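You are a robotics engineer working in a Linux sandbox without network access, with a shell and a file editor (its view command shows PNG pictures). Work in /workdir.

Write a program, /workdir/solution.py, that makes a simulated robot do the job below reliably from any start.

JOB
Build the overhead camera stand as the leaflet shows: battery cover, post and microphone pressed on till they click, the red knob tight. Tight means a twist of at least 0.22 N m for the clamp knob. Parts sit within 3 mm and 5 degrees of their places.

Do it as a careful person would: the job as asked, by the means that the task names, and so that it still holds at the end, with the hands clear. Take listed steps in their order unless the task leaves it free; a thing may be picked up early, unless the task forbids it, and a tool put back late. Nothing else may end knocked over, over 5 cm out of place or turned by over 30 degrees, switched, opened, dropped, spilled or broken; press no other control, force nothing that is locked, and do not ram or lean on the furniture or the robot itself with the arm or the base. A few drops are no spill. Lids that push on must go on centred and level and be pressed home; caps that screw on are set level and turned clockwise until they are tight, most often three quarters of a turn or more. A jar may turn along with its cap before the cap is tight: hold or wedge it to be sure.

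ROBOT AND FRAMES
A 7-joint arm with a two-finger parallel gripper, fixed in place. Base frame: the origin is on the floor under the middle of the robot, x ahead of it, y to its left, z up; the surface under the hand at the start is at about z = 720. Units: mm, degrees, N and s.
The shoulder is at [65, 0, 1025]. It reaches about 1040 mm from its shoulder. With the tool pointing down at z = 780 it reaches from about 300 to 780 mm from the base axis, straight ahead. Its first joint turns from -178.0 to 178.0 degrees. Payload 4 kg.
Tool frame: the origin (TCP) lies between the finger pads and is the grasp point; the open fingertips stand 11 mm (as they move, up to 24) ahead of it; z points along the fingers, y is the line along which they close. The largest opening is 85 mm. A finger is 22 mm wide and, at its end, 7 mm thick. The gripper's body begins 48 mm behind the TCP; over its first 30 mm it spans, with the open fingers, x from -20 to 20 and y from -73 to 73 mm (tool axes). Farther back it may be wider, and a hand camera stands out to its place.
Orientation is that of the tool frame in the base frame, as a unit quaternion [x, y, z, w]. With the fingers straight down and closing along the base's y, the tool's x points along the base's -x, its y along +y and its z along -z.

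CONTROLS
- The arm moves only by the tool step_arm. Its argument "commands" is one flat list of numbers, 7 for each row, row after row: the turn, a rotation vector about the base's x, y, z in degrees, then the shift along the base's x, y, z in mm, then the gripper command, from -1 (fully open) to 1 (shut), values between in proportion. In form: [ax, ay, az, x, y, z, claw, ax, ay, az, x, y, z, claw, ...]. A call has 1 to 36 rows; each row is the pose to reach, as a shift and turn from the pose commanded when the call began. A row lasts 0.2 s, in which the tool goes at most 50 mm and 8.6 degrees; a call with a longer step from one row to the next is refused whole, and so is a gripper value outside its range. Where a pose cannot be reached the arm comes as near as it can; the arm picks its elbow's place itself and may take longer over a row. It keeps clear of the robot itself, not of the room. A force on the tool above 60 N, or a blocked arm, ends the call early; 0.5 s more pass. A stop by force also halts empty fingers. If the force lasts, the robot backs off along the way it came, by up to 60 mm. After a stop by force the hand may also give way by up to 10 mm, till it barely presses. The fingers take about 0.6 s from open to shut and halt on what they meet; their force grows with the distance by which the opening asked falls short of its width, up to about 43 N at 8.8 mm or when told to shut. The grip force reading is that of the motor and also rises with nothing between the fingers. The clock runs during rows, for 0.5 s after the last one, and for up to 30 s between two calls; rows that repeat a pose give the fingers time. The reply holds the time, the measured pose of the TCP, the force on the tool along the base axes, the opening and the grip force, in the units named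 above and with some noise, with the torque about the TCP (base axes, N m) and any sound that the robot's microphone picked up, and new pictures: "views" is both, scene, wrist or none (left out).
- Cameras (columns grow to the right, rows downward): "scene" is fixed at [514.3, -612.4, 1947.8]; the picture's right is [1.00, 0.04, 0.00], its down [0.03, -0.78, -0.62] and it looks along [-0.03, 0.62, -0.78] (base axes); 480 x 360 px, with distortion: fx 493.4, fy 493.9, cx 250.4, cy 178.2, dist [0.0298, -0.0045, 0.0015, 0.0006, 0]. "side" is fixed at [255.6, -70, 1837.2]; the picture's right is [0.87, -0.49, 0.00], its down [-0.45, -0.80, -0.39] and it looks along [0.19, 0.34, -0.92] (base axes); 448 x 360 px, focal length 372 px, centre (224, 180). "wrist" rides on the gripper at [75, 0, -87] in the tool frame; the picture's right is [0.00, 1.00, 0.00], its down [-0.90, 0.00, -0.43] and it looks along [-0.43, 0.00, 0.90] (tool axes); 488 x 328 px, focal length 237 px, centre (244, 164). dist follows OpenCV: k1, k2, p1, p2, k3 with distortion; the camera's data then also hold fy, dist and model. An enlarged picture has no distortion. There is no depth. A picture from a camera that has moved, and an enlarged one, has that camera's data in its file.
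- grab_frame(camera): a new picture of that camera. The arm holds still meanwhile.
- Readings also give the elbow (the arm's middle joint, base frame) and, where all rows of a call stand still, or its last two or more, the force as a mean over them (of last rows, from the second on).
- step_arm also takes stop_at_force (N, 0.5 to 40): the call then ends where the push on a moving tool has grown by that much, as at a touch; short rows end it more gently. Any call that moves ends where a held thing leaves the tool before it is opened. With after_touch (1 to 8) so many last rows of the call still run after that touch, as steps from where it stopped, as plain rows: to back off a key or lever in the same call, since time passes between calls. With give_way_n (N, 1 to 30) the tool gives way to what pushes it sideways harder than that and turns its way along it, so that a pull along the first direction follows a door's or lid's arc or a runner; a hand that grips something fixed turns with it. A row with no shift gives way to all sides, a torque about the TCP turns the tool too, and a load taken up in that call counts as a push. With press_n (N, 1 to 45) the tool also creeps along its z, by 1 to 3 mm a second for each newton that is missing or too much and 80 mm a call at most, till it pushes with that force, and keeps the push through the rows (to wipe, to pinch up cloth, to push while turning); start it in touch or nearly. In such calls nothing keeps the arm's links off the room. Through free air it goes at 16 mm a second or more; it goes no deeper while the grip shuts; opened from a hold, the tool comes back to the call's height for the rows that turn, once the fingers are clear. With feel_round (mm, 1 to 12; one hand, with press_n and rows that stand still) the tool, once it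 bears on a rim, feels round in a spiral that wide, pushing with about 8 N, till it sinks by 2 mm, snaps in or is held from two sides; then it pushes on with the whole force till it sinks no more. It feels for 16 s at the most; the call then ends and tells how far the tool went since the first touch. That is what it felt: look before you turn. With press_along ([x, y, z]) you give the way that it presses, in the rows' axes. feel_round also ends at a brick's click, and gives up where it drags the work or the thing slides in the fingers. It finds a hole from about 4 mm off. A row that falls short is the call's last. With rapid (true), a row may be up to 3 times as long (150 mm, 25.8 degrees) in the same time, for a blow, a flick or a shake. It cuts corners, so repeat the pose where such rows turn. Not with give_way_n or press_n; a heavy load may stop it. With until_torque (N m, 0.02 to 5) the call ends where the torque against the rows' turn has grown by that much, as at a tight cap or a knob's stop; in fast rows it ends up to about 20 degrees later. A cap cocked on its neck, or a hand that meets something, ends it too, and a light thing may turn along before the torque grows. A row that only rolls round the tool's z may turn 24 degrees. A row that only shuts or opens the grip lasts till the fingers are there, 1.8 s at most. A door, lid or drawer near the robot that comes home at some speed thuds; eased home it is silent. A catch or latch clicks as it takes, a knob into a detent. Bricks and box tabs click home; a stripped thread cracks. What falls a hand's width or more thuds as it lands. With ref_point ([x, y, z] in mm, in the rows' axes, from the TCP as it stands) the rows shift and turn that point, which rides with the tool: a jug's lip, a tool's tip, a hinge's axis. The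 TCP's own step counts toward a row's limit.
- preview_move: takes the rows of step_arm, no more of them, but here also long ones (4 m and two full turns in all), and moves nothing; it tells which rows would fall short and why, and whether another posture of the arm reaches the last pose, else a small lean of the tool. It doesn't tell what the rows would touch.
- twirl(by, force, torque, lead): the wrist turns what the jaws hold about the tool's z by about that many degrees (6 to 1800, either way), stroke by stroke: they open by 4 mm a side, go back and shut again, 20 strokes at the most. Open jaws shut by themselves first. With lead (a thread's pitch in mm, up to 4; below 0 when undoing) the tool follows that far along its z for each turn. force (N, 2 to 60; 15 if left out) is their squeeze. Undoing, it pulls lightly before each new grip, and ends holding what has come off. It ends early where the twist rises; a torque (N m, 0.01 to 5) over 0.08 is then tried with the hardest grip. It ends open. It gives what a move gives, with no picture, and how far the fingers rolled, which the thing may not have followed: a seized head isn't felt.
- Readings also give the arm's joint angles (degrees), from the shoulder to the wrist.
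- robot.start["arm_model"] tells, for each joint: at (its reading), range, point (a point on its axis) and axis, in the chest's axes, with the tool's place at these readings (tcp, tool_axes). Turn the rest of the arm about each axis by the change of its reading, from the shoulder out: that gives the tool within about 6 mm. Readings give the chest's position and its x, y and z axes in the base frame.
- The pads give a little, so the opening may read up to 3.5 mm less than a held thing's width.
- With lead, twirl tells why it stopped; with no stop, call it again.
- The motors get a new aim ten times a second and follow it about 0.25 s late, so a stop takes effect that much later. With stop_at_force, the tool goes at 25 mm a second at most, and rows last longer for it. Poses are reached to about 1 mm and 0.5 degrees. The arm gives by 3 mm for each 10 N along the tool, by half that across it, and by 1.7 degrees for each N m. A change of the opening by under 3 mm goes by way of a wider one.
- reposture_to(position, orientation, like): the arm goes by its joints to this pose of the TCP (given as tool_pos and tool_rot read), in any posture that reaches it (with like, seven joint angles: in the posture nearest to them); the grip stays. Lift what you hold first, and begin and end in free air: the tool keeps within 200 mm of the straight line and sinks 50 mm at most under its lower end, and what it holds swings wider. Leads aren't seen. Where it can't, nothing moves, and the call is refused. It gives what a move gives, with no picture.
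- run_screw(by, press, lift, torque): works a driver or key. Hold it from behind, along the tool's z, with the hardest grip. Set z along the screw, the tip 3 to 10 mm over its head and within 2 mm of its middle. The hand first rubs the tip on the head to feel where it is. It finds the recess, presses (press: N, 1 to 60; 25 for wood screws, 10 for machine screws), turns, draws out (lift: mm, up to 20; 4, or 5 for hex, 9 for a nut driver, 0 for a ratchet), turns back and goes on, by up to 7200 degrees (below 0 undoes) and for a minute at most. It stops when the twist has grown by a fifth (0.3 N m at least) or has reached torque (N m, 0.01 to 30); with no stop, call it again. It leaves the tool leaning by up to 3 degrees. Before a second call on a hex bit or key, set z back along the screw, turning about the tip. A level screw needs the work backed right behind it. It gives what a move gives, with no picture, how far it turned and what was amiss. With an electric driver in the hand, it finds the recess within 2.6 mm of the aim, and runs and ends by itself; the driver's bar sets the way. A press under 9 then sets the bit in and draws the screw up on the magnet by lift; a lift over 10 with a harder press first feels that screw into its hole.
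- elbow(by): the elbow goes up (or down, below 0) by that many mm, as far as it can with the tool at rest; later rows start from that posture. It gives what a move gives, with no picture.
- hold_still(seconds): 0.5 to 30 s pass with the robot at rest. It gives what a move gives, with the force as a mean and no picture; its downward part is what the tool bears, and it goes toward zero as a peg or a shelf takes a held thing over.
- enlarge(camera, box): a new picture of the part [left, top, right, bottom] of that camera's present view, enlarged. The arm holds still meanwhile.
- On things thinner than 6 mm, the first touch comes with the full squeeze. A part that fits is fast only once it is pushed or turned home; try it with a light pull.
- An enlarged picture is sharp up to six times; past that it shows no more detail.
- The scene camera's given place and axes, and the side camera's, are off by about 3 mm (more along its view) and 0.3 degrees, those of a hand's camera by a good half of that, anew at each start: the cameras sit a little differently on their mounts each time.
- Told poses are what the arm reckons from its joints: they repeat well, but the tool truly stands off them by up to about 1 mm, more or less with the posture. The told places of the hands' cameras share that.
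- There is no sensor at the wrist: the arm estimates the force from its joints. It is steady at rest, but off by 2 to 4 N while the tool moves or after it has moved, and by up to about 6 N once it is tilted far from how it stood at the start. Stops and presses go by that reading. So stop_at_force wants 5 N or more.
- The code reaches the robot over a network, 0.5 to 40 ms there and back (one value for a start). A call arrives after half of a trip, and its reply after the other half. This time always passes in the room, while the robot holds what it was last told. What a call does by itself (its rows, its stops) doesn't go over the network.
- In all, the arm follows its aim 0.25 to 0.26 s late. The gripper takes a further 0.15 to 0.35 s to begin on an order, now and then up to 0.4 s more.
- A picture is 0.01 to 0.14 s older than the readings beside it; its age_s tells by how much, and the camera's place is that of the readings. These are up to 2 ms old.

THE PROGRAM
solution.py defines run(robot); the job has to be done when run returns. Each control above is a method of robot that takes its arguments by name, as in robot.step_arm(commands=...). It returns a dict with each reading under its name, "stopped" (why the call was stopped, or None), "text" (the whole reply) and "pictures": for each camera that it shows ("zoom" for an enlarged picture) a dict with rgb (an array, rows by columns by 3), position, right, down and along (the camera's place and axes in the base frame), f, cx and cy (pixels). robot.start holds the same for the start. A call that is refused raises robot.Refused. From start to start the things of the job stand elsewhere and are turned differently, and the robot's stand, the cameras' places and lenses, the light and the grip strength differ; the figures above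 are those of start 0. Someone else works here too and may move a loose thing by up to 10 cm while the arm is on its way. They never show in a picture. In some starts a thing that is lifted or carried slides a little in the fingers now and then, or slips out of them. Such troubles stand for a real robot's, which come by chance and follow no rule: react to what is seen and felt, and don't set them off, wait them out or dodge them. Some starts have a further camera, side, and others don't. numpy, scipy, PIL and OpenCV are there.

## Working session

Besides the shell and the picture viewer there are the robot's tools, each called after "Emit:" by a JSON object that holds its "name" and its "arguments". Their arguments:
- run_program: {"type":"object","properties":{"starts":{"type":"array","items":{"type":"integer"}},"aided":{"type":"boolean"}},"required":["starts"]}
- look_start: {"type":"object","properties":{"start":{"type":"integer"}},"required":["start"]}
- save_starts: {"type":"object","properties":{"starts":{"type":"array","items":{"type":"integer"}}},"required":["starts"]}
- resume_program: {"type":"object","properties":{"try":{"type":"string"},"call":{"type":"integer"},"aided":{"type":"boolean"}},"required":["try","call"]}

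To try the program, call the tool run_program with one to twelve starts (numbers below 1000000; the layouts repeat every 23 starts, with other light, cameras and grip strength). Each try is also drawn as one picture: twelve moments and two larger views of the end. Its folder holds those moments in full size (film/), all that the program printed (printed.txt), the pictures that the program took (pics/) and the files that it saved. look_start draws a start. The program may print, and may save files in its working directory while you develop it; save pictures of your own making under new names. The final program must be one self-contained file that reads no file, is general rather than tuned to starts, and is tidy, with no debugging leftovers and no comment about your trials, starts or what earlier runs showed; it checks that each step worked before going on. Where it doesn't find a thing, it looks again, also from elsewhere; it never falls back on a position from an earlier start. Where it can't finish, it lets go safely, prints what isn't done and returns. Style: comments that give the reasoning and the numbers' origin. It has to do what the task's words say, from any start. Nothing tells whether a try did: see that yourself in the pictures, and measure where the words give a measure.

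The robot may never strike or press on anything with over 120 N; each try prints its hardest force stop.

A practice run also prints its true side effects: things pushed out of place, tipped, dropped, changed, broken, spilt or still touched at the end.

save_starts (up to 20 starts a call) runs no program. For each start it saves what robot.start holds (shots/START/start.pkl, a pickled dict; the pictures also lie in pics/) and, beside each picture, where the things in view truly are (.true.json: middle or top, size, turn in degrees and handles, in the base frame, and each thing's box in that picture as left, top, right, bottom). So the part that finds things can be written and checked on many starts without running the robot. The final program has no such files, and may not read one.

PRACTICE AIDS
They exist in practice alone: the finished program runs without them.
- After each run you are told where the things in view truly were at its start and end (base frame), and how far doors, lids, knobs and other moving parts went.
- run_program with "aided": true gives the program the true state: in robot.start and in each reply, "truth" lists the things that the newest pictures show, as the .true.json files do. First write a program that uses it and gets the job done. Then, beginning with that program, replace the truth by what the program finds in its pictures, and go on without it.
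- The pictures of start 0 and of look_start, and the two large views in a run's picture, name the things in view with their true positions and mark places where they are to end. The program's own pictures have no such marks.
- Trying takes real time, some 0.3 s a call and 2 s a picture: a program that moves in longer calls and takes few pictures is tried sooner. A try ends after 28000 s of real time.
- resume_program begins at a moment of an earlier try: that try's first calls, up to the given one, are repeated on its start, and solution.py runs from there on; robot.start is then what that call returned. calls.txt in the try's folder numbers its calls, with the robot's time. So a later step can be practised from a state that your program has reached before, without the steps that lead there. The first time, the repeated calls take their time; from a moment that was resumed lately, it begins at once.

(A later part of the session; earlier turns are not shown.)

```bash
cd /workdir && cat src/e_arm.py src/f_plan.py
```

```text
# --------------------------------------------------------------------- arm

SHOULDER = np.array([65.0, 0.0, 1025.0])
UPPER_ARM, FOREARM, WRIST_TO_TOOL = 421.0, 314.0, 309.5  # between the joints of arm_model
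FULL_OPENING = 85
DOWNWARD = turn(x=180)  # the tool pointing down, with its camera toward +x


def posture(tool):
    """With the elbow up: the distance from shoulder to wrist, the elbow's height, the wrist's
    bend (joint 6; below zero if bent upward) and its roll (joint 7; zero with the camera on the far side)."""
    out = tool[:3, 3] - WRIST_TO_TOOL * tool[:3, 2] - SHOULDER
    stretch = np.linalg.norm(out)
    rise = np.degrees(np.arcsin(out[2] / stretch))

    def corner(near, far):
        return np.degrees(np.arccos(np.clip((near ** 2 + stretch ** 2 - far ** 2) / (2 * near * stretch), -1, 1)))

    elbow = SHOULDER[2] + UPPER_ARM * np.sin(np.radians(rise + corner(UPPER_ARM, FOREARM)))
    forearm, _, above = (turn(z=heading(out)) @ turn(y=corner(FOREARM, UPPER_ARM) - rise))[:3, :3].T @ tool[:3, :3]
    # With a straight wrist, joints 5 and 7 can trade their turns; a little bias settles that.
    return stretch, elbow, angle(forearm, UP) * -np.sign(above[2]), heading(forearm + 0.25 * above)


def in_reach(tool, spare=1.0):
    """Inside the joints' ranges (735 mm stretched out, 117 and 175 degrees) and off the robot's own
    column, with a wrist that needn't flip. A goal keeps something to spare, to give the way there some play."""
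    stretch, _, bend, roll = posture(tool)
    column = min(np.hypot(*(tool[:2, 3] - back * tool[:2, 2] - SHOULDER[:2])) for back in (0, WRIST_TO_TOOL))
    return (255 + 15 * spare < stretch < 730 - 8 * spare and -12 + 10 * spare < bend < 115 - 6 * spare
            and abs(roll) < 170 - (22 if bend > 25 else 60) * spare and column > 170 + 30 * spare)


def straight(a, b, shares):
    """Poses on the straight way from a to b."""
    rotation, translation = turn_between(a, b), (b - a)[:3, 3]
    return [nudged(a, a[:3, 3], share * rotation, share * translation) for share in shares]


def swung(a, b, shares):
    """Poses on an arc round the shoulder from a to b. The hand rolls the way
    round that doesn't pass the end of the last joint."""
    ends = []
    for pose in (a, b):
        bearing = heading(pose[:3, 3] - SHOULDER)
        local = turn(z=-bearing) @ shift(*-SHOULDER) @ pose
        lean, roll = swing(-UP, local[:3, 2]), posture(pose)[3]
        yaw = roll + wrapped(heading((turn(*-lean) @ local)[:3, 0]) - roll)
        ends.append(np.r_[bearing, local[:3, 3], lean, yaw])
    mixes = [ends[0] + share * (ends[1] - ends[0]) for share in shares]
    return [shift(*SHOULDER) @ turn(z=m[0]) @ shift(*m[1:4]) @ turn(*m[4:7]) @ turn(z=m[7]) @ DOWNWARD for m in mixes]


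def effort(a, b, stride=45.0):
    """Roughly the rows that it takes from a to b. The tool may turn 8.6 degrees in a row; if the
    last joint has to turn faster than that, the arm helps it by swinging its elbow far aside."""
    turning = max(abs(posture(a)[3] - posture(b)[3]), np.linalg.norm(turn_between(a, b)))
    return max(np.linalg.norm((b - a)[:3, 3]) / stride, turning / 8)


def stepped(a, b, stride, way=straight):
    """The way from a to b in equal rows of at most `stride` mm."""
    rough = way(a, b, np.linspace(0, 1, 7))
    count = int(6 * max(effort(p, q, stride) for p, q in zip(rough, rough[1:]))) + 1
    return way(a, b, np.arange(1, count + 1) / count)


class Arm:
    """Moves the robot and keeps its newest readings."""

    def __init__(self, robot):
        self.robot, self.reading = robot, robot.start
        self.aim = self.pose  # rows count from the pose last commanded, not from the one reached
        self.opening = FULL_OPENING
        self.sounds = []
        self.part, self.held = None, None  # what the fingers hold, and its pose in the tool frame

    @property
    def pose(self):
        pose = shift(*self.reading["tool_pos"])
        pose[:3, :3] = Rotation.from_quat(self.reading["tool_rot"]).as_matrix()
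        return pose

    @property
    def width(self):
        return int(np.clip(round(self.reading["width"]), 0, FULL_OPENING))

    def play(self, poses, **options):
        """One row for each pose. Gives why it was stopped, or None."""
        claw = 1 - 2 * self.opening / FULL_OPENING
        for first in range(0, len(poses), 36):
            some = poses[first:first + 36]
            rows = [[*turn_between(self.aim, p), *(p - self.aim)[:3, 3], claw] for p in some]
            self.reading = self.robot.step_arm(commands=np.round(rows, 4).ravel().tolist(), **options)
            self.sounds += re.findall("snap|pop", str(self.reading.get("heard")))
            fell_short = next((key for key in self.reading if "out of reach" in key), None)
            if self.reading["stopped"] or fell_short:
                self.aim = self.pose
                return self.reading["stopped"] or fell_short
            self.aim = some[-1]
        return None

    def go(self, pose, stride=20.0, **options):
        return self.play(stepped(self.aim, pose, stride), **options)

    def trim(self):
        """In free air: makes the next move take out what the last one missed. The miss
        (up to 1 mm) depends on the direction, so this helps if the move goes on the same way."""
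        self.aim = self.pose

    def roll(self, by, **options):
        """Turns about the tool's z: clockwise from above, when that points down."""
        count = int(abs(by) / 9) + 1
        return self.play([self.aim @ turn(z=by * k / count) for k in range(1, count + 1)], **options)

    def raise_elbow(self):
        """The arm lets its elbow drift aside; the reach is reckoned for an elbow that is up."""
        if self.reading["elbow"][2] < posture(self.aim)[1] - 20:
            self.reading = self.robot.elbow(by=200)
            self.trim()

    def untangle(self):
        """High up and in free air: goes by the joints into the plain posture, pointing down."""
        bearing = heading(self.aim[:3, 3] - SHOULDER)
        upright = Rotation.from_matrix((turn(z=bearing) @ DOWNWARD)[:3, :3])
        self.reading = self.robot.reposture_to(position=self.aim[:3, 3].tolist(), orientation=upright.as_quat().tolist(),
                                               like=[bearing, 20, 0, 90, 0, 70, 0])
        self.trim()

    def grip(self, opening):
        self.opening = min(opening, FULL_OPENING)
        # The fingers may start 0.75 s late; a stop meanwhile leaves them halfway.
        if self.play([self.aim] * 2):
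            self.play([self.aim] * 2)


# ---------------------------------------------------------- grips and ways

NARROW = 3.0  # the least room left beside a thing: twice the error of a fitted pose and a move together
WIDE = 18.0  # the same on a fast way, where the arm lags and cuts corners


class Grip:
    """A way to hold a part. The pads close across it at a height on its axis, with
    the tips `depth` past that point; the hand is turned by `spin` about the part's
    z and comes in `pitch` degrees off it."""

    def __init__(self, part, spin, pitch, height, depth):
        self.width = part.widths[-1 if spin % 180 else 0]
        self.tool = turn(z=spin) @ shift(z=height) @ turn(y=pitch) @ shift(z=fingertips(self.width) - depth) @ DOWNWARD
        self.standoff = depth + (22 if pitch == 0 and height == part.model.size[2] else 50)
        self.opening = self.lift = None  # set once the surroundings are checked


class Planner:
    """Chooses grips, viewpoints and ways among the things on the bench as they stand now."""

    def __init__(self, bench, without=None):
        self.bench, self.things = bench, bench.things(without)
        # The heights of table, board and base are known well, so the fingertips may come within 1 mm.
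        sunk = shift(z=1 - NARROW)
        self.obstacles = Bulk([(model, sunk @ pose if model in (TABLE, BOARD, BASE) else pose)
                               for model, pose in self.things + [(TABLE, bench.board)]])

    def room(self, tool, opening, part=None, held=None):
        room = self.obstacles.gap(hand(opening).skin, tool)
        return min(room, self.obstacles.gap(part.model.skin, tool @ held)) if part else room

    def clear(self, a, b, opening):
        """Can the empty hand go straight from a to b?"""
        count = int(np.linalg.norm((b - a)[:3, 3]) / 12) + 2
        return in_reach(a) and in_reach(b) and all(self.room(pose, opening) >= NARROW
                                                   for pose in straight(a, b, np.linspace(0, 1, count)))

    def route(self, start, goal, opening, part=None, held=None):
        """Rows from start to goal: direct, else over the lowest free height, from which a slip does least harm."""
        def raised(pose, height):
            pose = shift(z=max(height - pose[2, 3], 0)) @ pose
            while posture(pose)[0] > 724:
                pose = shift(*5 * unit(SHOULDER[:2] - pose[:2, 3] + WRIST_TO_TOOL * pose[:2, 2])) @ pose
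            return pose

        def free(pose):
            # Next to its ends the way can't be wider than it is there.
            needed = min(room - 1 + 0.2 * (np.linalg.norm((pose - end)[:2, 3]) + np.linalg.norm(turn_between(pose, end)))
                         for end, room in ends)
            return in_reach(pose, 0) and self.room(pose, opening, part, held) >= min(needed, WIDE)

        ends = [(end, min(self.room(end, opening, part, held), NARROW + 1)) for end in (start, goal)]
        for height in [0, *np.arange(min(start[2, 3], goal[2, 3]) + 30, 1250, 30)]:
            corners = [start, raised(start, height), raised(goal, height), goal]
            legs = [(a, b) for a, b in zip(corners, corners[1:]) if not np.allclose(a, b)] or [(start, goal)]
            if all(free(pose) for a, b in legs for pose in stepped(a, b, 15, swung)):
                # Each corner is asked for twice, so that the lagging arm gets there before it turns off.
                return [pose for a, b in legs for pose in stepped(a, b, 35 if part else 45, swung) + [b]]
        raise Setback("there is no free way for the hand")

    def viewpoint(self, start, eye, points, distance, earlier, yaws):
        """A tool pose from which the hand camera (at `eye` in the tool frame) sees
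        the points, from another side than the earlier views."""
        target = (points.min(0) + points.max(0)) / 2
        half_angle = np.degrees(np.arctan(np.linalg.norm(points - target, axis=1).max() / distance))
        # From 9 degrees outside the tool's z to 32 degrees inside, the picture is free of the fingers.
        sight = turn(y=-np.clip(30 - half_angle, 11, 22))[:3, 2]
        outward, options = turn(z=heading(target - SHOULDER)), []
        for lean, yaw, tip, farther in itertools.product((0, 15, 30, 45), yaws, (0, 10), (1, 1.3)):
            tool = outward @ turn(y=-lean) @ turn(z=yaw) @ turn(y=tip) @ DOWNWARD
            tool[:3, 3] = target - tool[:3, :3] @ (eye + farther * distance * sight)
            if in_reach(tool) and posture(tool)[2] > 20:
                ray = tool[:3, :3] @ sight
                apart = min([angle(ray, target - v.eye) for v in earlier] + [45])
                # Seen from straight above, brass and copper only mirror the lamps.
                slant = min(angle(ray, -UP), 28)
                options.append((effort(start, tool) / 40 - apart / 40 - slant / 80 + lean / 100 + farther, tool))
        best, screens = (np.inf, None), Bulk(self.things)
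        for cost, tool in sorted(options, key=lambda o: o[0]):
            if cost < best[0] and self.room(tool, FULL_OPENING) >= WIDE:
                hidden = screens.hides(points + 3 * UP, carry(tool, eye)).any(0).mean()
                best = min(best, (cost + 2 * hidden, tool), key=lambda o: o[0])
        return best[1]

    def can_pick(self, part, pose, grip):
        """Is there room for the grip? If so, sets how wide to open for it and which way to lift."""
        tool = pose @ grip.tool
        if not in_reach(tool) or self.room(tool, grip.width) < NARROW:
            return False
        openings = (min(grip.width + play, FULL_OPENING) for play in (24, 14, 8))
        grip.opening = next((o for o in openings if self.clear(tool, tool @ shift(z=-grip.standoff), o)), None)
        if grip.opening is None:
            return False

        def part_room(lift):
            return self.obstacles.gap(part.model.skin, shift(*lift) @ pose)

        # Out of a cup or off a pin only straight up will do; from under an overhang, only aslant.
        if part_room(np.zeros(3)) < -1:
            lifts = [height * UP for height in range(35, 180, 20) if part_room(height * UP) > 8][:1]
        else:
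            lifts = [35 * UP] + [carry(turn(z=yaw), (far, 0, 15)) for far in (40, 90) for yaw in range(0, 360, 45)]
            lifts = (lift for lift in lifts if all(part_room(k * lift / 4) > 1.5 * k - 1 for k in (4, 3, 2, 1)))
        grip.lift = next((lift for lift in lifts if self.clear(tool, shift(*lift) @ tool, grip.width)), None)
        return grip.lift is not None

    def fitting_spin(self, step, seat, held, width):
        """Which of its look-alike turns the part is best fitted in, or None if the hand has no room."""
        options = []
        for spin in step.part.spins():
            tool = shift(z=4) @ seat @ turn(z=spin) @ inverse(held)
            room = min(self.room(tool, width + 12), 10)
            options.append((abs(posture(tool)[3] - step.roll) / 60 - room, spin, tool))
        return next((spin for _, spin, tool in sorted(options, key=lambda o: o[0])
                     if self.clear(tool, shift(z=max(step.entries[0], step.part.depth) + 22) @ tool, width + 12)), None)

    def fitting_grip(self, step, seat):
        """A grip from the part's top with which it can be both picked up and fitted, or None."""
        part, options = step.part, []
        pose = self.bench.poses[part]
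        for spin, share in itertools.product(sorted({*part.spins(), 180}), (1, 0.75, 0.45)):
            grip = Grip(part, spin, 0, part.model.size[2], share * part.depth)
            tool = pose @ grip.tool
            if angle(tool[:3, 2], -UP) < 65 and in_reach(tool):
                room = min(self.room(shift(z=12) @ tool, grip.width + 24), 12)
                options.append((abs(posture(tool)[3]) / 40 - room - 40 * share, grip))
        return next((grip for _, grip in sorted(options, key=lambda o: o[0]) if self.can_pick(part, pose, grip)
                     and self.fitting_spin(step, seat, inverse(grip.tool), grip.width) is not None), None)

    def free_spots(self, part, near):
        """Some flat spots with room all round, where an upright hand can take the part again."""
        bench = self.bench
        radius = np.hypot(*part.model.size[:2]) / 2
        spots = carry(bench.board, grid((-500, 500), (-120, 120), 20).reshape(-1, 3))
        spots[:, 2] = bench.level(spots)
        flat = np.ptp(bench.level(spots[:, None] + circle(min(radius, 35) + 15, 0)), axis=1) < 1
        dots = np.vstack([carry(pose, model.skin.dots[model.skin.owners >= (model is BOARD)]) for model, pose in self.things])
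        room = cKDTree(dots[:, :2]).query(spots[:, :2])[0] - min(radius, 35)
        cost = np.linalg.norm(spots - near, axis=1) + 6 * np.maximum(70 - room, 0)
        chosen = []
        for spot in spots[np.argsort(cost)][(flat & (room > 15))[np.argsort(cost)]]:
            if 300 < np.hypot(*(spot - SHOULDER)[:2]) < 640 and all(np.linalg.norm(spot - c) > 60 for c in chosen):
                chosen.append(spot)
        return chosen[:10]

    def placing(self, part, held, width, tilt, spots, start):
        """The tool pose that sets the held part on one of the spots, tilted
        by that much about the line between the pads. None if there is none."""
        model, axis = part.model, unit(held[1, :3] * (1, 1, 0))
        attitudes = []
        for sign in (1, -1) if tilt else (1,):
            pose = turn(*sign * tilt * axis) @ shift(*-model.middle)
            tool = shift(z=-carry(pose, model.corners)[:, 2].min()) @ pose @ inverse(held)
            if angle(tool[:3, 2], -UP) < 72 and carry(tool, hand(width).skin.dots)[:, 2].min() > 1:
                attitudes.append(tool)
        for spot in spots if attitudes else ():
            tools = [shift(*spot) @ turn(z=yaw) @ tool for tool in attitudes for yaw in range(0, 360, 15)]
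            # The hand leans most freely sideways, so a part that is to be stood up later should lie that way.
            outward = unit((spot - SHOULDER) * (1, 1, 0))
            for tool in sorted(filter(in_reach, tools), key=lambda t: effort(start, t) + max(40 - posture(t)[2], 0)
                               + 60 * abs((t @ held)[:3, 2] @ outward)):
                if (self.obstacles.gap(model.skin, shift(z=7) @ tool @ held) > 8
                        and self.clear(tool, shift(z=30) @ tool, width)
                        and self.clear(tool, tool @ shift(z=-60), min(width + 16, FULL_OPENING))):
                    return tool
        return None

    def righting(self, part):
        """A grip, and a tilt at which to set the part down with it: upright if one
        move can do that, else halfway, so that a second move can."""
        model, pose = part.model, self.bench.poses[part]
        spots = self.free_spots(part, self.bench.middle(part))
        # The knob and the lamp fall onto their stems from 75 degrees; the others lie still on their sides.
        halfway = 75 if model in (KNOB, LAMP) else 90
        spins = range(0, 360, 180 // len(part.widths)) if part.sides else part.spins()
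        heights = np.linspace(*part.waist, int(np.ptp(part.waist) / 12) + 2)
        options = []
        for spin, pitch in itertools.product(spins, range(-150, 151, 10)):
            tool = pose @ Grip(part, spin, pitch, heights.mean(), 10).tool
            slant = angle(tool[:3, 2], -UP)
            for tilt in (0, halfway) if slant < 72 and in_reach(tool, 0) else ():
                # Small leans at both ends, level pads, and a deep hold near the middle are safest.
                cost = (slant / 45) ** 2 + ((abs(pitch) - tilt) / 45) ** 2 + 5 * abs(tool[2, 1]) + 20 * (tilt > 0)
                options += [(cost + abs(height - heights.mean()) / 40 + 8 / depth, tilt, spin, pitch, height, depth)
                            for height in heights for depth in (20, 14, 10, 7, 4) if abs(abs(pitch) - tilt) < 72]
        for _, tilt, *shape in sorted(options):
            grip = Grip(part, *shape)
            if (model.bulk.gap(hand(grip.width + 8).skin, grip.tool) > 2 and self.can_pick(part, pose, grip)
                    and self.placing(part, inverse(grip.tool), grip.width, tilt, spots, pose @ grip.tool) is not None):
                return grip, tilt
        return None, None
```

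```bash
cd /workdir && cat src/g_eyes.py src/h_build.py
```

```text
# ----------------------------------------------------------------- looking

def travel(arm, planner, goal, opening=None):
    """Takes the hand through free air to the goal, changing its opening on the way."""
    def arrives(pose):
        stop = arm.play(planner.route(arm.aim, pose, widest, arm.part, arm.held))
        if stop and "out of reach" not in stop:
            raise Setback(stop)
        arm.raise_elbow()
        return np.linalg.norm((arm.pose - pose)[:3, 3]) < 4 and np.linalg.norm(turn_between(arm.pose, pose)) < 2

    arm.opening = arm.opening if opening is None else opening
    widest = max(arm.width, arm.opening)
    if not (arrives(goal) or arrives(goal)):
        arrives(overhead(goal))
        arm.untangle()
        if not arrives(goal):
            raise Setback("the arm falls short")


def overhead(pose):
    """A resting pose in that direction, with room to swing: 400 mm up, at half the arm's reach."""
    return shift(*SHOULDER[:2], BOARD_TOP + 400) @ turn(z=heading(pose[:3, 3] - SHOULDER)) @ shift(380) @ DOWNWARD


class Eyes:
    """Takes pictures with the hand camera and keeps the bench up to date."""

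    def __init__(self, robot, arm):
        self.robot, self.arm = robot, arm
        self.lens = robot.grab_frame(camera="wrist")["pictures"]["wrist"]
        self.mount = inverse(arm.pose) @ camera_pose(self.lens)
        self.mount_error = np.eye(4)
        self.grey = self.bench = None

    def picture(self, points, margin):
        """An enlarged view of the points, with that many millimetres round them."""
        lens, tool = self.lens, self.arm.pose
        size = np.array(lens["rgb"].shape[1::-1])
        seen = carry(inverse(tool @ self.mount), points)
        scale = lens["f"] / np.maximum(seen[:, 2:], 30)
        low, high = ((seen[:, :2] - margin) * scale).min(0), ((seen[:, :2] + margin) * scale).max(0)
        half = np.clip(((high - low) / size).max(), 1 / 6, 1) * size / 2  # sharp up to six times
        middle = np.clip((low + high) / 2 + (lens["cx"], lens["cy"]), half, size - half)
        box = np.clip(np.r_[middle - half, middle + half], 0, np.r_[size, size]).tolist()
        picture = self.robot.enlarge(camera="wrist", box=box)["pictures"]["zoom"]
        view = View(picture, camera_pose(picture) @ self.mount_error, [(fingers(self.arm.width), tool)])
        view.grey = view.grey if self.grey is None else self.grey
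        return view

    def look(self, points, margin, distance, count, yaws=range(-140, 141, 20)):
        """Views of the points from up to `count` sides."""
        planner, views = Planner(self.bench), []
        for _ in range(count):
            tool = planner.viewpoint(self.arm.aim, self.mount[:3, 3], points, distance, views, yaws)
            if tool is not None:
                travel(self.arm, planner, tool)
                views.append(self.picture(points, margin))
        return views

    def find_bench(self):
        """Finds board and leaflet with the fixed cameras; if the arm hides them, it is swung aside."""
        arm, views = self.arm, []
        cameras = [name for name in self.robot.start["pictures"] if name != "wrist"]
        # Higher than anything on the table, and with the last joint in the middle of its range.
        arm.play(straight(arm.aim, shift(z=max(BOARD_TOP + 320 - arm.aim[2, 3], 0)) @ arm.aim, np.linspace(0, 1, 8)))
        arm.roll(arm.reading["joint angles"][6])
        arm.raise_elbow()
        for aside in (0, -35, 70):
            arm.play(stepped(arm.aim, nudged(arm.aim, SHOULDER, aside * UP), 45, swung))
            for name in cameras:
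                height, width = self.robot.start["pictures"][name]["rgb"].shape[:2]
                picture = self.robot.enlarge(camera=name, box=[0, 0, width, height])["pictures"]["zoom"]
                views.insert(cameras.index(name), View(picture, camera_pose(picture)))
            board = find_workplace(views)
            leaflet = None if board is None else find_leaflet(views, board)
            if leaflet is not None:
                self.bench = Bench(board, leaflet)
                return
        raise Setback("the board and the leaflet are nowhere to be seen")

    def calibrate(self):
        """The hand camera sits up to 3 mm and 0.3 degrees off its told place. Seen with
        the hand turned four ways, the base only stays put for the right correction."""
        bench = self.bench
        corners = carry(bench.base, oblong(130, 80, 12))
        views = [view for yaw in (-130, -45, 45, 130) for view in self.look(corners, 25, 360, 1, [yaw])]
        base = fit(BASE, bench.base, views, (0.01, 0.01, 2, 10, 10, 0.1), 25)
        told = views[0].pose
        for reach in (8, 3):
            base = fit(BASE, base, views, (0.05, 0.05, 1, 4, 4, 0.5), reach, mount_spread=np.repeat((0.15, 1.5), 3))
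        if match(BASE, base, views) < GONE:
            raise Setback("the base isn't where the fixed cameras show it")
        self.mount_error = inverse(told) @ views[0].pose
        bench.base, bench.board = base, shift(*base[:3, 3]) @ turn(z=heading(base[:3, 0])) @ inverse(BASE_ON_BOARD)

    def survey(self):
        """Looks over the board and the table round it, high enough to pass over any part."""
        bench, views = self.bench, []
        stations = [(x, -70) for x in range(-500, 501, 200)] + [(x, 140) for x in range(500, -501, -200)]
        areas = [carry(bench.board, circle(150, 0, x, y)[::6]) for x, y in stations]
        first = np.argmin([np.linalg.norm(area.mean(0) - self.arm.aim[:3, 3]) for area in areas])
        for area in areas[first:] + areas[:first]:
            views += self.look(area, 0, 420, 1)
        self.grey = bench.grey(views)
        for view in views:
            view.grey = self.grey
        bench.board = fit(BOARD, bench.board, views, (0.01, 0.01, 0.3, 2, 2, 0.1), 5, bench.things(BOARD))
        bench.leaflet = fit(LEAFLET, bench.leaflet, views, (0.01, 0.01, 1.5, 8, 8, 0.1), 15)
        for part in bench.review(views):
            self.look_closely(part)

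    def look_round(self, spot):
        """Looks from two sides at all within 15 cm of the spot: as far as a thing is moved, and its own size."""
        area = circle(150, self.bench.board[2, 3], *spot[:2])[::6]
        for part in self.bench.review(self.look(area, 0, 400, 2)):
            self.look_closely(part)

    def look_closely(self, part):
        """Measures a loose part in close views. Says whether it was there."""
        bench, model = self.bench, part.model
        for _ in range(3):
            expected = bench.middle(part)
            count = 2 if bench.poses[part][2, 2] > 0.9 else 3  # to see which end of a lying part is which
            views = self.look(carry(bench.poses[part], model.skin.dots[::7]), 20, 250 + model.radius / 2, count)
            score, pose = bench.refined(part, bench.poses[part], views)
            if score < SURE:
                score, pose = max((score, pose), bench.search(part, views), key=lambda t: t[0])
            if score < GONE:
                break
            if score > FOUND:
                bench.poses[part] = pose
                # A part that was far off may be cut off in these views.
                if np.linalg.norm(bench.middle(part) - expected) < 12:
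                    return True
        bench.lose(part)
        return False

    def locate(self, part):
        """Finds a part: where it was last seen, else near there, else anywhere on the table."""
        bench = self.bench

        def found():
            return part in bench.poses and self.look_closely(part)

        if found():
            return
        if part in bench.last_seen:
            self.look_round(bench.last_seen[part])
            if found():
                return
        self.survey()
        if not found():
            raise Setback("it is nowhere to be seen")

    def look_at_held(self):
        """Updates the held part's pose, which changes if it slides. Raises if it is gone."""
        arm = self.arm
        model, tool, others = arm.part.model, arm.pose, self.bench.things()
        before = tool @ arm.held
        views = [self.picture(carry(before, model.corners), 14)]
        # The pads square and centre it; it can only slide along them and swivel between them.
        pads = tool @ shift(z=12)
        pose = fit(model, before, views, (0.3, 1, 0.3, 0.5, 0.3, 0.5), 2.5, others, pads)
        score = match(model, pose, views, others)
        guesses = [before]
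        if score < SURE:
            slides = grid((-21, 21), (-21, 30), 3).reshape(-1, 3)[:, [0, 2, 1]] @ tool[:3, :3].T
            guesses.append(max((scan(model, nudged(before, pads[:3, 3], swivel * tool[:3, 1]), slides, views, 1.6)
                                for swivel in range(-48, 49, 4)), key=lambda t: t[0])[1])
        for guess in guesses:
            slid = fit(model, guess, views, (0.3, 4, 0.3, 2, 0.3, 3), 6, others, pads)
            if match(model, slid, views, others) > 1.15 * score:
                pose, score = slid, match(model, slid, views, others)
        if score < GONE:
            raise Setback("the held thing left the tool")
        arm.held = inverse(tool) @ pose


# ---------------------------------------------------------------- building

class Step:
    """A picture of the leaflet.

    host: the part that this one goes on (None: the base). place: its origin in the host's frame.
    entries: the heights over that place at which it could land on a rim or a tip.
    """

    def __init__(self, name, host, place, entries, clicks=False, roll=0):
        self.part, self.host, self.place = PARTS[name], PARTS.get(host), shift(*place)
        self.entries, self.clicks, self.roll = entries, clicks, roll


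THREAD_PITCH, THREAD_LENGTH = 1.25, 7.5  # M8; how far the knob runs down from where it first bears
STEPS = [Step("first battery", None, (44.5, -50, 12), [18]),
         Step("second battery", None, (75.5, -50, 12), [18]),
         Step("cover", None, (60, -50, 12), [50, 18], clicks=True),
         Step("post", None, (-30, 35, 13.3), [27], clicks=True),
         Step("sleeve", "post", (0, 0, 34.7), [128, 113]),
         Step("boom", "post", (0, 0, 126.7), [36, 21]),
         Step("washer", "post", (0, 0, 148.7), [14]),
         # Set on with the wrist wound back, so that the first stroke is a long one.
         Step("knob", "post", (0, 0, 151.5 + THREAD_LENGTH), [4], roll=120),
         Step("weight", "boom", (-68, 0, 10), [28]),
         Step("lamp", "boom", (57, 0, -2), [12]),
         Step("camera", "boom", (118, 0, -6), [16, 6]),
         Step("mic", None, (-95, -50, 12), [16], clicks=True),
         Step("foam", "mic", (0, 0, 49), [26])]
# Where to try next after landing on a rim, in the tool's x and y. The holes have about
# 1 mm of play, and the camera's slanting view is least sure along x.
MISSES = [(0, 0), (0.9, 0), (-0.9, 0), (0, 0.9), (0, -0.9), (1.8, 0), (-1.8, 0)]
TOUCH = 6.0  # N; the force reading is off by up to 4 N on a moving arm
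TIGHT = 0.33  # N m; the 0.22 asked for, and twice the error of the reading


class Builder:
    """Does the steps."""

    def __init__(self, robot):
        self.arm = Arm(robot)
        self.eyes = Eyes(robot, self.arm)

    @property
    def bench(self):
        return self.eyes.bench

    def seat(self, step):
        return (self.bench.poses[step.host] if step.host else self.bench.base) @ step.place

    def pick(self, part, grip):
        arm, bench, model = self.arm, self.bench, part.model
        travel(arm, Planner(bench), bench.poses[part] @ grip.tool @ shift(z=-grip.standoff), grip.opening)
        # A last look, since someone may have moved it while the hand was on its way.
        views, others = [self.eyes.picture(carry(bench.poses[part], model.corners), 12)], bench.things(part)
        pose = fit(model, bench.poses[part], views, (0.1, 0.1, 0.7, 1.5, 1.5, 0.2), 4, others)
        if match(model, pose, views, others) < GONE:
            raise Setback("it has been moved")
        bench.poses[part] = pose
        tool = pose @ grip.tool
        stop = arm.go(tool @ shift(z=-grip.standoff / 2), 5, stop_at_force=1.5 * TOUCH)
        if not stop:
            arm.trim()
            stop = arm.go(tool, 4, stop_at_force=1.5 * TOUCH)
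        if stop:
            arm.go(tool @ shift(z=-grip.standoff))
            raise Setback("the fingers met something on the way in")
        # Squeezed by more than 3 mm, the foam goes oval and won't pass over the microphone.
        arm.grip(grip.width - 3 if model is FOAM else 0)
        if abs(arm.width - grip.width) > 4:
            arm.grip(grip.opening)
            arm.go(tool @ shift(z=-grip.standoff))
            raise Setback("the fingers closed on something else than its width")
        arm.part, arm.held = part, inverse(arm.pose) @ bench.poses.pop(part)
        arm.held[1, 3] = inverse(grip.tool)[1, 3]
        stop = arm.go(shift(*grip.lift) @ arm.aim, 8)
        if stop:
            raise Setback(stop)

    def release(self, standoff):
        """Opens a little and backs the hand off along its fingers."""
        arm = self.arm
        self.bench.poses[arm.part] = arm.pose @ arm.held
        arm.part = arm.held = None
        arm.grip(arm.width + 14)
        arm.go(arm.aim @ shift(z=-standoff), 15)

    def set_down(self, tilt=0):
        """Stands the held part on a free spot."""
        arm, planner = self.arm, Planner(self.bench)
        for _ in range(2):  # once more there, in case it has slid on the way
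            self.eyes.look_at_held()
            spots = planner.free_spots(arm.part, carry(arm.pose @ arm.held, arm.part.model.middle))
            tool = planner.placing(arm.part, arm.held, arm.width, tilt, spots, arm.aim)
            if tool is None:
                raise Setback("there is no way to set it down")
            travel(arm, planner, shift(z=30) @ tool)
        arm.go(shift(z=8) @ tool, 10)
        arm.trim()
        arm.go(tool, 2, stop_at_force=TOUCH)
        self.release(60)

    def fetch(self, step):
        """Picks the step's part up the way it has to be held, standing it up first if need be."""
        part = step.part
        for _ in range(4):
            self.eyes.locate(part)
            planner = Planner(self.bench, part)
            grip = planner.fitting_grip(step, self.seat(step))
            if grip:
                return self.pick(part, grip)
            grip, tilt = planner.righting(part)
            if not grip:
                raise Setback("there is no room to grip it")
            self.pick(part, grip)
            self.set_down(tilt)
        raise Setback("it won't stand up")

    def take_aim(self, step):
        """Looks at the held part and its host from right beside the place, where the
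        errors of arm and camera are the same for both. Gives the tool's pose with the part home."""
        arm, bench, planner = self.arm, self.bench, Planner(self.bench)
        spin = planner.fitting_spin(step, self.seat(step), arm.held, arm.width)
        if spin is None:
            raise Setback("the hand has no room at its place")
        model = step.host.model if step.host else BASE
        mouth = carry(self.seat(step), circle(16, step.entries[-1])[::4])
        over = shift(z=step.entries[0]) @ self.seat(step) @ turn(z=spin) @ inverse(arm.held)
        options = []
        for offset in itertools.product((0, -30, -55), (0, -45, 45), (-18, -45, -75)):
            tool = over @ shift(*offset)
            if in_reach(tool) and planner.room(tool, arm.width, arm.part, arm.held) > 10:
                screens = Bulk(planner.things + [(fingers(arm.width), tool), (arm.part.model, tool @ arm.held)])
                hidden = screens.hides(mouth + 2 * UP, (tool @ self.eyes.mount)[:3, 3]).any(0).mean()
                options.append((hidden + np.linalg.norm(offset) / 250, tool))
        if not options:
            raise Setback("the hand has no room over its place")
        travel(arm, planner, min(options, key=lambda o: o[0])[1])
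        self.eyes.look_at_held()
        views = [self.eyes.picture(mouth, 30), self.eyes.picture(mouth, 120)]
        others = bench.things(step.host or BASE) + [(arm.part.model, arm.pose @ arm.held)]
        if step.host:
            bench.poses[step.host] = fit(model, bench.poses[step.host], views, (0.3, 0.3, 0.5, 1, 1, 0.2), 4, others,
                                         shift(*mouth.mean(0)))
        else:
            bench.move_base(fit(model, bench.base, views, (0.02, 0.02, 0.5, 1.5, 1.5, 0.2), 4, others))
        return self.seat(step) @ turn(z=spin) @ inverse(arm.held)

    def lower(self, step, home):
        """Lowers the part by touch, creeping at each rim. Says whether it got down to its place."""
        arm = self.arm
        top = step.entries[0] + 4
        travel(arm, Planner(self.bench), shift(z=top + 16) @ home)
        for height in (top + 8, top):
            arm.go(shift(z=height) @ home, 4)
            arm.trim()
        arm.sounds.clear()
        heights = [top]
        while heights[-1] > 0.5:
            # A stop comes 0.25 s late: 1 mm a row keeps a landing under 10 N.
            careful = any(-3 < heights[-1] - rim < 7 for rim in (*step.entries, -2))
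            heights.append(max(heights[-1] - (1 if careful else 4), 0.5))
        stop = arm.play([shift(z=height) @ home for height in heights], stop_at_force=TOUCH)
        if stop and "left the tool" in stop:
            raise Setback(stop)
        left = (arm.pose - home)[2, 3]
        if 2.5 < left < step.entries[-1] - 4:  # it is in, and merely rubs
            arm.go(shift(z=0.5 - left) @ arm.aim, 1.5, stop_at_force=2 * TOUCH)
            left = (arm.pose - home)[2, 3]
        if left > 2.5:
            arm.go(shift(z=top + 14 - left) @ arm.aim, 10)
        return left <= 2.5

    def press(self):
        """Presses till the catch clicks. The arm gives 1 mm for about 2 N, a catch takes
        5 N, and beyond 25 N a part slides in the fingers."""
        arm, start = self.arm, self.arm.aim
        for depth in (4.5, 7, 10):
            arm.go(shift(z=-depth) @ start, 1.5)
            if arm.sounds[-1:] == ["snap"]:
                break
        arm.go(shift(z=-2) @ start)
        return arm.sounds[-1:] == ["snap"]

    def tighten(self):
        """Screws the knob down stroke by stroke, till the twist that it takes is measured as tight."""
        arm, start = self.arm, self.arm.aim
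        full_run = 360 * THREAD_LENGTH / THREAD_PITCH
        turned, wound, torques, strains = 0.0, 0.0, [0.0], []

        def on_knob(push):
            return shift(z=-push - THREAD_PITCH * min(turned, full_run + 360) / 360) @ start @ turn(z=wound)

        def twist(by):
            """Turns on, and says whether that seems to have taken more than the turns before."""
            nonlocal turned, wound
            arm.roll(by)
            turned, wound = turned + by, wound + by
            # Two rough measures: the reading, and how far the arm gives (1.7 degrees for each N m).
            strains.append(0.3 * arm.reading["moment"][2] + 0.7 * turn_between(arm.aim, arm.pose)[2] / 1.7)
            return strains[-1] - np.median(strains) > 0.2

        # The last joint has to stay within 140 degrees of its middle.
        first, last = arm.reading["joint angles"][6] + np.array([-140, 140])
        while turned < 2 * full_run:
            # Unless it is pressed down with about 10 N, the twist lifts the post out of its
            # catch. A stop by torque would let that push off, so the end is felt for in steps.
            arm.go(on_knob(5.5))
            free_run = full_run - 330 - turned  # the thread may take up to a turn early
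            if torques[-1] > 0.15:
                twist((TIGHT + 0.1 - torques[-1]) / 0.013)  # the twist grows by 0.013 N m a degree
            elif free_run > 0:
                twist(min(last - wound, free_run))
            else:
                while wound < last and not twist(10):
                    pass
            # The torque reading has an offset that only holds still while the arm
            # does, so the twist is what the reading loses when the fingers let go.
            holding = arm.reading["moment"][2]
            arm.grip(48)
            torques.append(holding - arm.reading["moment"][2])
            if torques[-1] > TIGHT or sum(torque > 0.15 for torque in torques) > 8:
                break
            arm.go(on_knob(0))
            if wound > last - 30:
                arm.roll(first - wound)
                wound = first
            arm.grip(0)
        return max(torques) > TIGHT - 0.06

    def inspect(self, step, seat):
        """Looks at a fitted part from two sides. Says whether it sits in its place."""
        bench, part, model = self.bench, step.part, step.part.model
        bench.poses[part] = seat
        views = self.eyes.look(carry(seat, model.skin.dots[::7]), 20, 220 + model.radius / 2, 2)
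        others = bench.things(part)
        pose = fit(model, seat, views, (1, 3 if model is BOOM else 1, 1, 0.7, 0.7, 0.7), 3 + model.radius / 15, others, seat)
        score = match(model, pose, views, others)
        free_score, free = bench.refined(part, seat, views)
        if free_score > max(1.25 * score, FOUND) or score < GONE:
            bench.poses[part] = free
            return False
        return np.linalg.norm((pose - seat)[:3, 3]) < 3

    def do(self, step):
        arm, part = self.arm, step.part
        self.fetch(step)
        if not any(self.lower(step, self.take_aim(step) @ shift(*miss)) for miss in MISSES):
            raise Setback("it won't go in")
        seat, fast = self.seat(step), True
        if step.clicks:
            fast = self.press()
        elif part.model is KNOB:
            seat, fast = seat @ shift(z=-THREAD_LENGTH), self.tighten()
        self.release(part.depth + 25)
        if not fast:
            raise Setback("it isn't fast")
        if not self.inspect(step, seat):
            raise Setback("it doesn't sit in its place")
        self.bench.built.append(part)

    def let_go(self, why):
        """After a setback: empties the hand without dropping anything."""
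        arm = self.arm
        if arm.part and "left the tool" not in why:
            try:
                self.set_down()
            except Setback:
                pass
        if arm.part:
            part = arm.part
            self.release(30)
            self.bench.lose(part)


def run(robot):
    builder = Builder(robot)
    builder.eyes.find_bench()
    builder.eyes.calibrate()
    builder.eyes.survey()
    for step in STEPS:
        for _ in range(4):
            try:
                builder.do(step)
                break
            except Setback as setback:
                print(f"{step.part.name}: {setback}")
                builder.let_go(str(setback))
        else:
            print("Not done:", ", ".join(s.part.name for s in STEPS if s.part not in builder.bench.built))
            return
    print("The stand is built.")
```

```bash
cd /workdir && cat dev/trace.py dev/l.sh ed.py tr.py build.py
```

```text
import pickle, time, traceback
np.set_printoptions(suppress=True)
NAME={'green battery':'battery','battery cover':'cover','stand post':'post','spacer sleeve':'sleeve','camera boom':'boom','wide washer':'washer','clamp knob':'knob','brass counterweight':'weight','spot lamp':'lamp','small camera':'camera','pencil microphone':'mic','foam windscreen':'foam','camera stand base':'base'}
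class Tap:
    def __init__(s,robot):
        s.r=robot; s.start=robot.start; s.Refused=robot.Refused; s.f=open('log.txt','w'); s.n=0; s.shots=[]; s.last=robot.start; s.stack=[]; s.truth={}; s.states={}; s.b=None; s.fits=[]
    def log(s,*a):
        print(*a,file=s.f); s.f.flush()
    def __getattr__(s,name):
        def call(**kw):
            r=getattr(s.r,name)(**kw); s.n+=1
            k={a:b for a,b in kw.items() if a!='commands'}
            if 'tool_pos' in r:
                s.last=r
                extra={a:b for a,b in r.items() if a=='heard' or 'reach' in a}
                s.log('    .',s.n,name[:4],len(kw.get('commands',[]))//7,*k.values(),'t',r['t'],r['tool_pos'],'F',r['wrist_force'],'Mz',r['moment'][2],*(['yaw %.1f'%heading(Rotation.from_quat(r['tool_rot']).as_matrix()[:,0])] if 'tighten' in s.stack else []),'w',r['width'],r['finger_force'],'j',[int(j) for j in r['joint angles']],(r['stopped'] or '')[:60],extra or '')
            for p in r.get('pictures',{}).values():
                q=dict(p,tag='/'.join(s.stack),n=s.n,cam=kw.get('camera'),tool_pos=s.last['tool_pos'],tool_R=Rotation.from_quat(s.last['tool_rot']).as_matrix(),width=s.last['width'],truth=r.get('truth'))
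                q['png']=cv2.imencode('.png',q.pop('rgb'))[1]; s.shots.append(q); p['n']=s.n
            by={}
            for t in r.get('truth') or []:
                if t['name'] in NAME: by.setdefault(NAME[t['name']],[]).append(t)
            s.truth.update(by)
            return r
        return call
    def err(s,name,model,pose):
        ts=s.truth.get(name.split()[-1])
        if not ts or pose is None: return ''
        c=carry(pose,model.middle); t=min(ts,key=lambda t:np.linalg.norm(c-t['centre']))
        return 'ERR %s tilt %.1f/%s yaw %.1f/%s'%(np.round(c-t['centre'],1),angle(pose[:3,2],UP),t['tilt'],heading(pose[:3,0]),t['yaw'])
    def save(s): pickle.dump(dict(shots=s.shots,states=s.states,fits=s.fits),open('trace.pkl','wb'))
TAP=None
def short(x):
    if isinstance(x,Part): return x.name
    if isinstance(x,Step): return x.part.name
    if isinstance(x,Grip): return 'grip(pitch %.0f tcp %s open %s lift %s)'%(angle(x.tool[:3,2],-UP),np.round(x.tool[:3,3]),x.opening,None if x.lift is None else np.round(x.lift))
    if isinstance(x,np.ndarray): return '%s/%.0f'%(np.round(x[:3,3],1),angle(x[:3,2],UP)) if x.shape==(4,4) else str(np.round(x)) if x.size<4 else ''
    if isinstance(x,tuple): return ' '.join(map(short,x))
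    if isinstance(x,(float,np.floating)): return '%.2f'%x
    return '' if isinstance(x,list) else str(x)
def state():
    b=TAP.b; e=b.eyes; B=e.bench; a=b.arm
    return dict(board=B.board,base=B.base,leaflet=B.leaflet,poses={p.name:q for p,q in B.poses.items()},built=[p.name for p in B.built],mount=e.mount,error=e.mount_error,grey=e.grey,aim=a.aim,opening=a.opening,part=a.part and a.part.name,held=a.held)
def traced(cls,name,after=None):
    f=getattr(cls,name)
    def g(self,*a,**k):
        pad=' '*len(TAP.stack); t0=time.process_time()
        if TAP.b.bench: TAP.states[TAP.n,name]=state()
        if cls is Builder: TAP.log(pad+'>',name,short(a),'@',TAP.n)
        TAP.stack.append(name+(':'+short(a[0]) if a and isinstance(a[0],(Part,Step)) else ''))
        try: r=f(self,*a,**k)
        except Setback as e: TAP.log(pad+'!',name,'SETBACK',e); raise
        finally: TAP.stack.pop()
        TAP.log(pad+'<',name,short(a[:1]),'=',short(r),'cpu %.0f'%(time.process_time()-t0),after(self,a,r) if after else '')
        return r
    setattr(cls,name,g)
def all_err(self,a,r):
    B=TAP.b.bench
    return ''.join('\n      %s %s'%(p.name,short(B.poses[p])+' '+TAP.err(p.name,p.model,B.poses[p]) if p in B.poses else 'MISSING') for p in PARTS.values() if p not in B.built)
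MODELS={id(v):k.lower() for k,v in list(globals().items()) if isinstance(v,Model)}
_match=match
def match(model,pose,views,others=()):
    r=_match(model,pose,views,others); n=MODELS[id(model)]
    TAP.fits.append((TAP.n,'/'.join(TAP.stack),n,pose,[v.n for v in views],r))
    if TAP.stack[-1].split(':')[0] not in ('search','survey','look_round'): TAP.log('       match',n,'%.2f'%r,TAP.err(n,model,pose))
    return r
_vi=View.__init__
def vi(self,picture,*a): _vi(self,picture,*a); self.n=picture.get('n')
View.__init__=vi
_bi=Builder.__init__
def bi(self,robot): _bi(self,robot); TAP.b=self
Builder.__init__=bi
traced(Bench,'search',lambda s,a,r:TAP.err(a[0].name,a[0].model,r[1]))
traced(Eyes,'find_bench',lambda s,a,r:short((s.bench.board,s.bench.leaflet)))
traced(Eyes,'calibrate',lambda s,a,r:'mount %s %s'%(np.round(s.mount_error[:3,3],2),np.round(turn_between(np.eye(4),s.mount_error),2)))
traced(Eyes,'survey',lambda s,a,r:short((s.bench.board,s.bench.leaflet))+all_err(s,a,r)); traced(Eyes,'look_round'); traced(Eyes,'look_closely')
traced(Eyes,'look_at_held',lambda s,a,r:'held %s %s'%(np.round(s.arm.held[:3,3],1),np.round(np.degrees(s.arm.held[:2,2]),1)))
for n in ('fitting_grip','righting'): traced(Planner,n)
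def host_err(s,a,r):
    h=a[0].host
    return TAP.err(h.name,h.model,s.bench.poses[h]) if h else TAP.err('base',BASE,s.bench.base)
for n,f in list(vars(Builder).items()):
    if callable(f) and n not in ('__init__','seat'): traced(Builder,n,host_err if n=='take_aim' else None)
_run=run
def run(robot):
    global TAP
    TAP=Tap(robot)
    try: _run(TAP)
    except Exception: TAP.log(traceback.format_exc()); print(traceback.format_exc()[-400:])
    finally: TAP.save()
#!/bin/bash
# usage: l.sh run from to  (call numbers) ; compact log
awk -v a=$2 -v b=$3 '/^    \. /{n=$2} n>=a&&n<=b' /workdir/runs/$1/log.txt | sed -e 's/, /,/g; s/  */ /g; s/\[ /[/g; s/ \]/]/g; s/stopped in row/STOP/; s/the force on the tool changed by.*as/force/; s/out of reach,approached as far as the arm can/OOR/' | cut -c1-${4:-230}
def sub(f,*pairs):
    import glob
    p=glob.glob('/workdir/src/%s_*.py'%f)[0] if len(f)==1 else f; s=open(p).read()
    for a,b in zip(pairs[::2],pairs[1::2]):
        if isinstance(a,tuple):
            i=s.index(a[0]); j=s.index(a[1],i+1) if a[1] else len(s); s=s[:i]+b+s[j:]
        else:
            assert s.count(a)==1,(s.count(a),a)
            s=s.replace(a,b)
    open(p,'w').write(s)
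from lib import *
import pickle,sys,time
from mont import mont
from data import draw
np.set_printoptions(suppress=True,precision=2,linewidth=150)
MOD={k.lower():v for k,v in list(globals().items()) if isinstance(v,Model)}
class Run:
    def __init__(s,name):
        d=pickle.load(open(f'/workdir/runs/{name}/trace.pkl','rb')); s.shots={c['n']:c for c in d['shots']}; s.states=d['states']; s.fits=d['fits']
    def state(s,n,name=None):
        ks=[k for k in s.states if k[0]<=n and name in (None,k[1])]
        return s.states[ks[-1]]
    def bench(s,n,name=None):
        st=s.state(n,name); b=Bench(st['board'],st['leaflet']); b.base=st['base']; b.poses={PARTS[k]:v for k,v in st['poses'].items()}; b.built=[PARTS[k] for k in st['built']]; return b
    def tool(s,n):
        c=s.shots[n]; T=shift(*c['tool_pos']); T[:3,:3]=c['tool_R']; return T
    def view(s,n,err=None):
        c=dict(s.shots[n]); c['rgb']=cv2.imdecode(c['png'],1); st=s.state(10**9)
        if c['cam']!='wrist': return View(c,camera_pose(c))
        v=View(c,camera_pose(c)@(st['error'] if err is None else err),[(fingers(min(85,round(c['width']))),s.tool(n))]); v.n=n
        if st['grey'] is not None: v.grey=st['grey']
        return v
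    def ns(s,tag): return [n for n,c in s.shots.items() if tag in c['tag']]
    def best(s,n):
        f=[f for f in s.fits if n in f[4]]
        by={}
        for x in f:
            if x[2] not in by or x[5]>by[x[2]][5]: by[x[2]]=x
        return list(by.values())
    def show(s,n,overlay=True,scale=1):
        b=s.best(n); im=draw(s.view(n),[(MOD[x[2]],x[3]) for x in b] if overlay else [],scale)
        cv2.putText(im,'%d %s %s'%(n,s.shots[n]['tag'].split('/')[-1],' '.join('%.2f'%x[5] for x in b)),(3,12),0,.45,(0,0,255),1); return im
if __name__=='__main__':
    ims=[]
    for a in sys.argv[1:]:
        if 'start' in a: R=Run(a)
        elif a.lstrip('-').isdigit(): ims.append(R.show(abs(int(a)),a[0]!='-'))
        else: ims+=[R.show(n) for n in R.ns(a)]
    mont(ims[:12],'tmp/v.png',3 if len(ims)!=4 else 2)
import glob,sys
src=''.join(open(f).read() for f in sorted(glob.glob('/workdir/src/[a-z]_*.py')))
open('/workdir/lib.py','w').write(src)
if len(sys.argv)>1:
    extra=''.join(open(f).read() for f in sys.argv[1:] if f!='final')
    open('/workdir/solution.py','w').write(src.rstrip()+'\n'+('\n\n'+extra if extra else ''))
```

```bash
cd /workdir && python3 build.py dev/trace.py
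```

```text
(no output)
```

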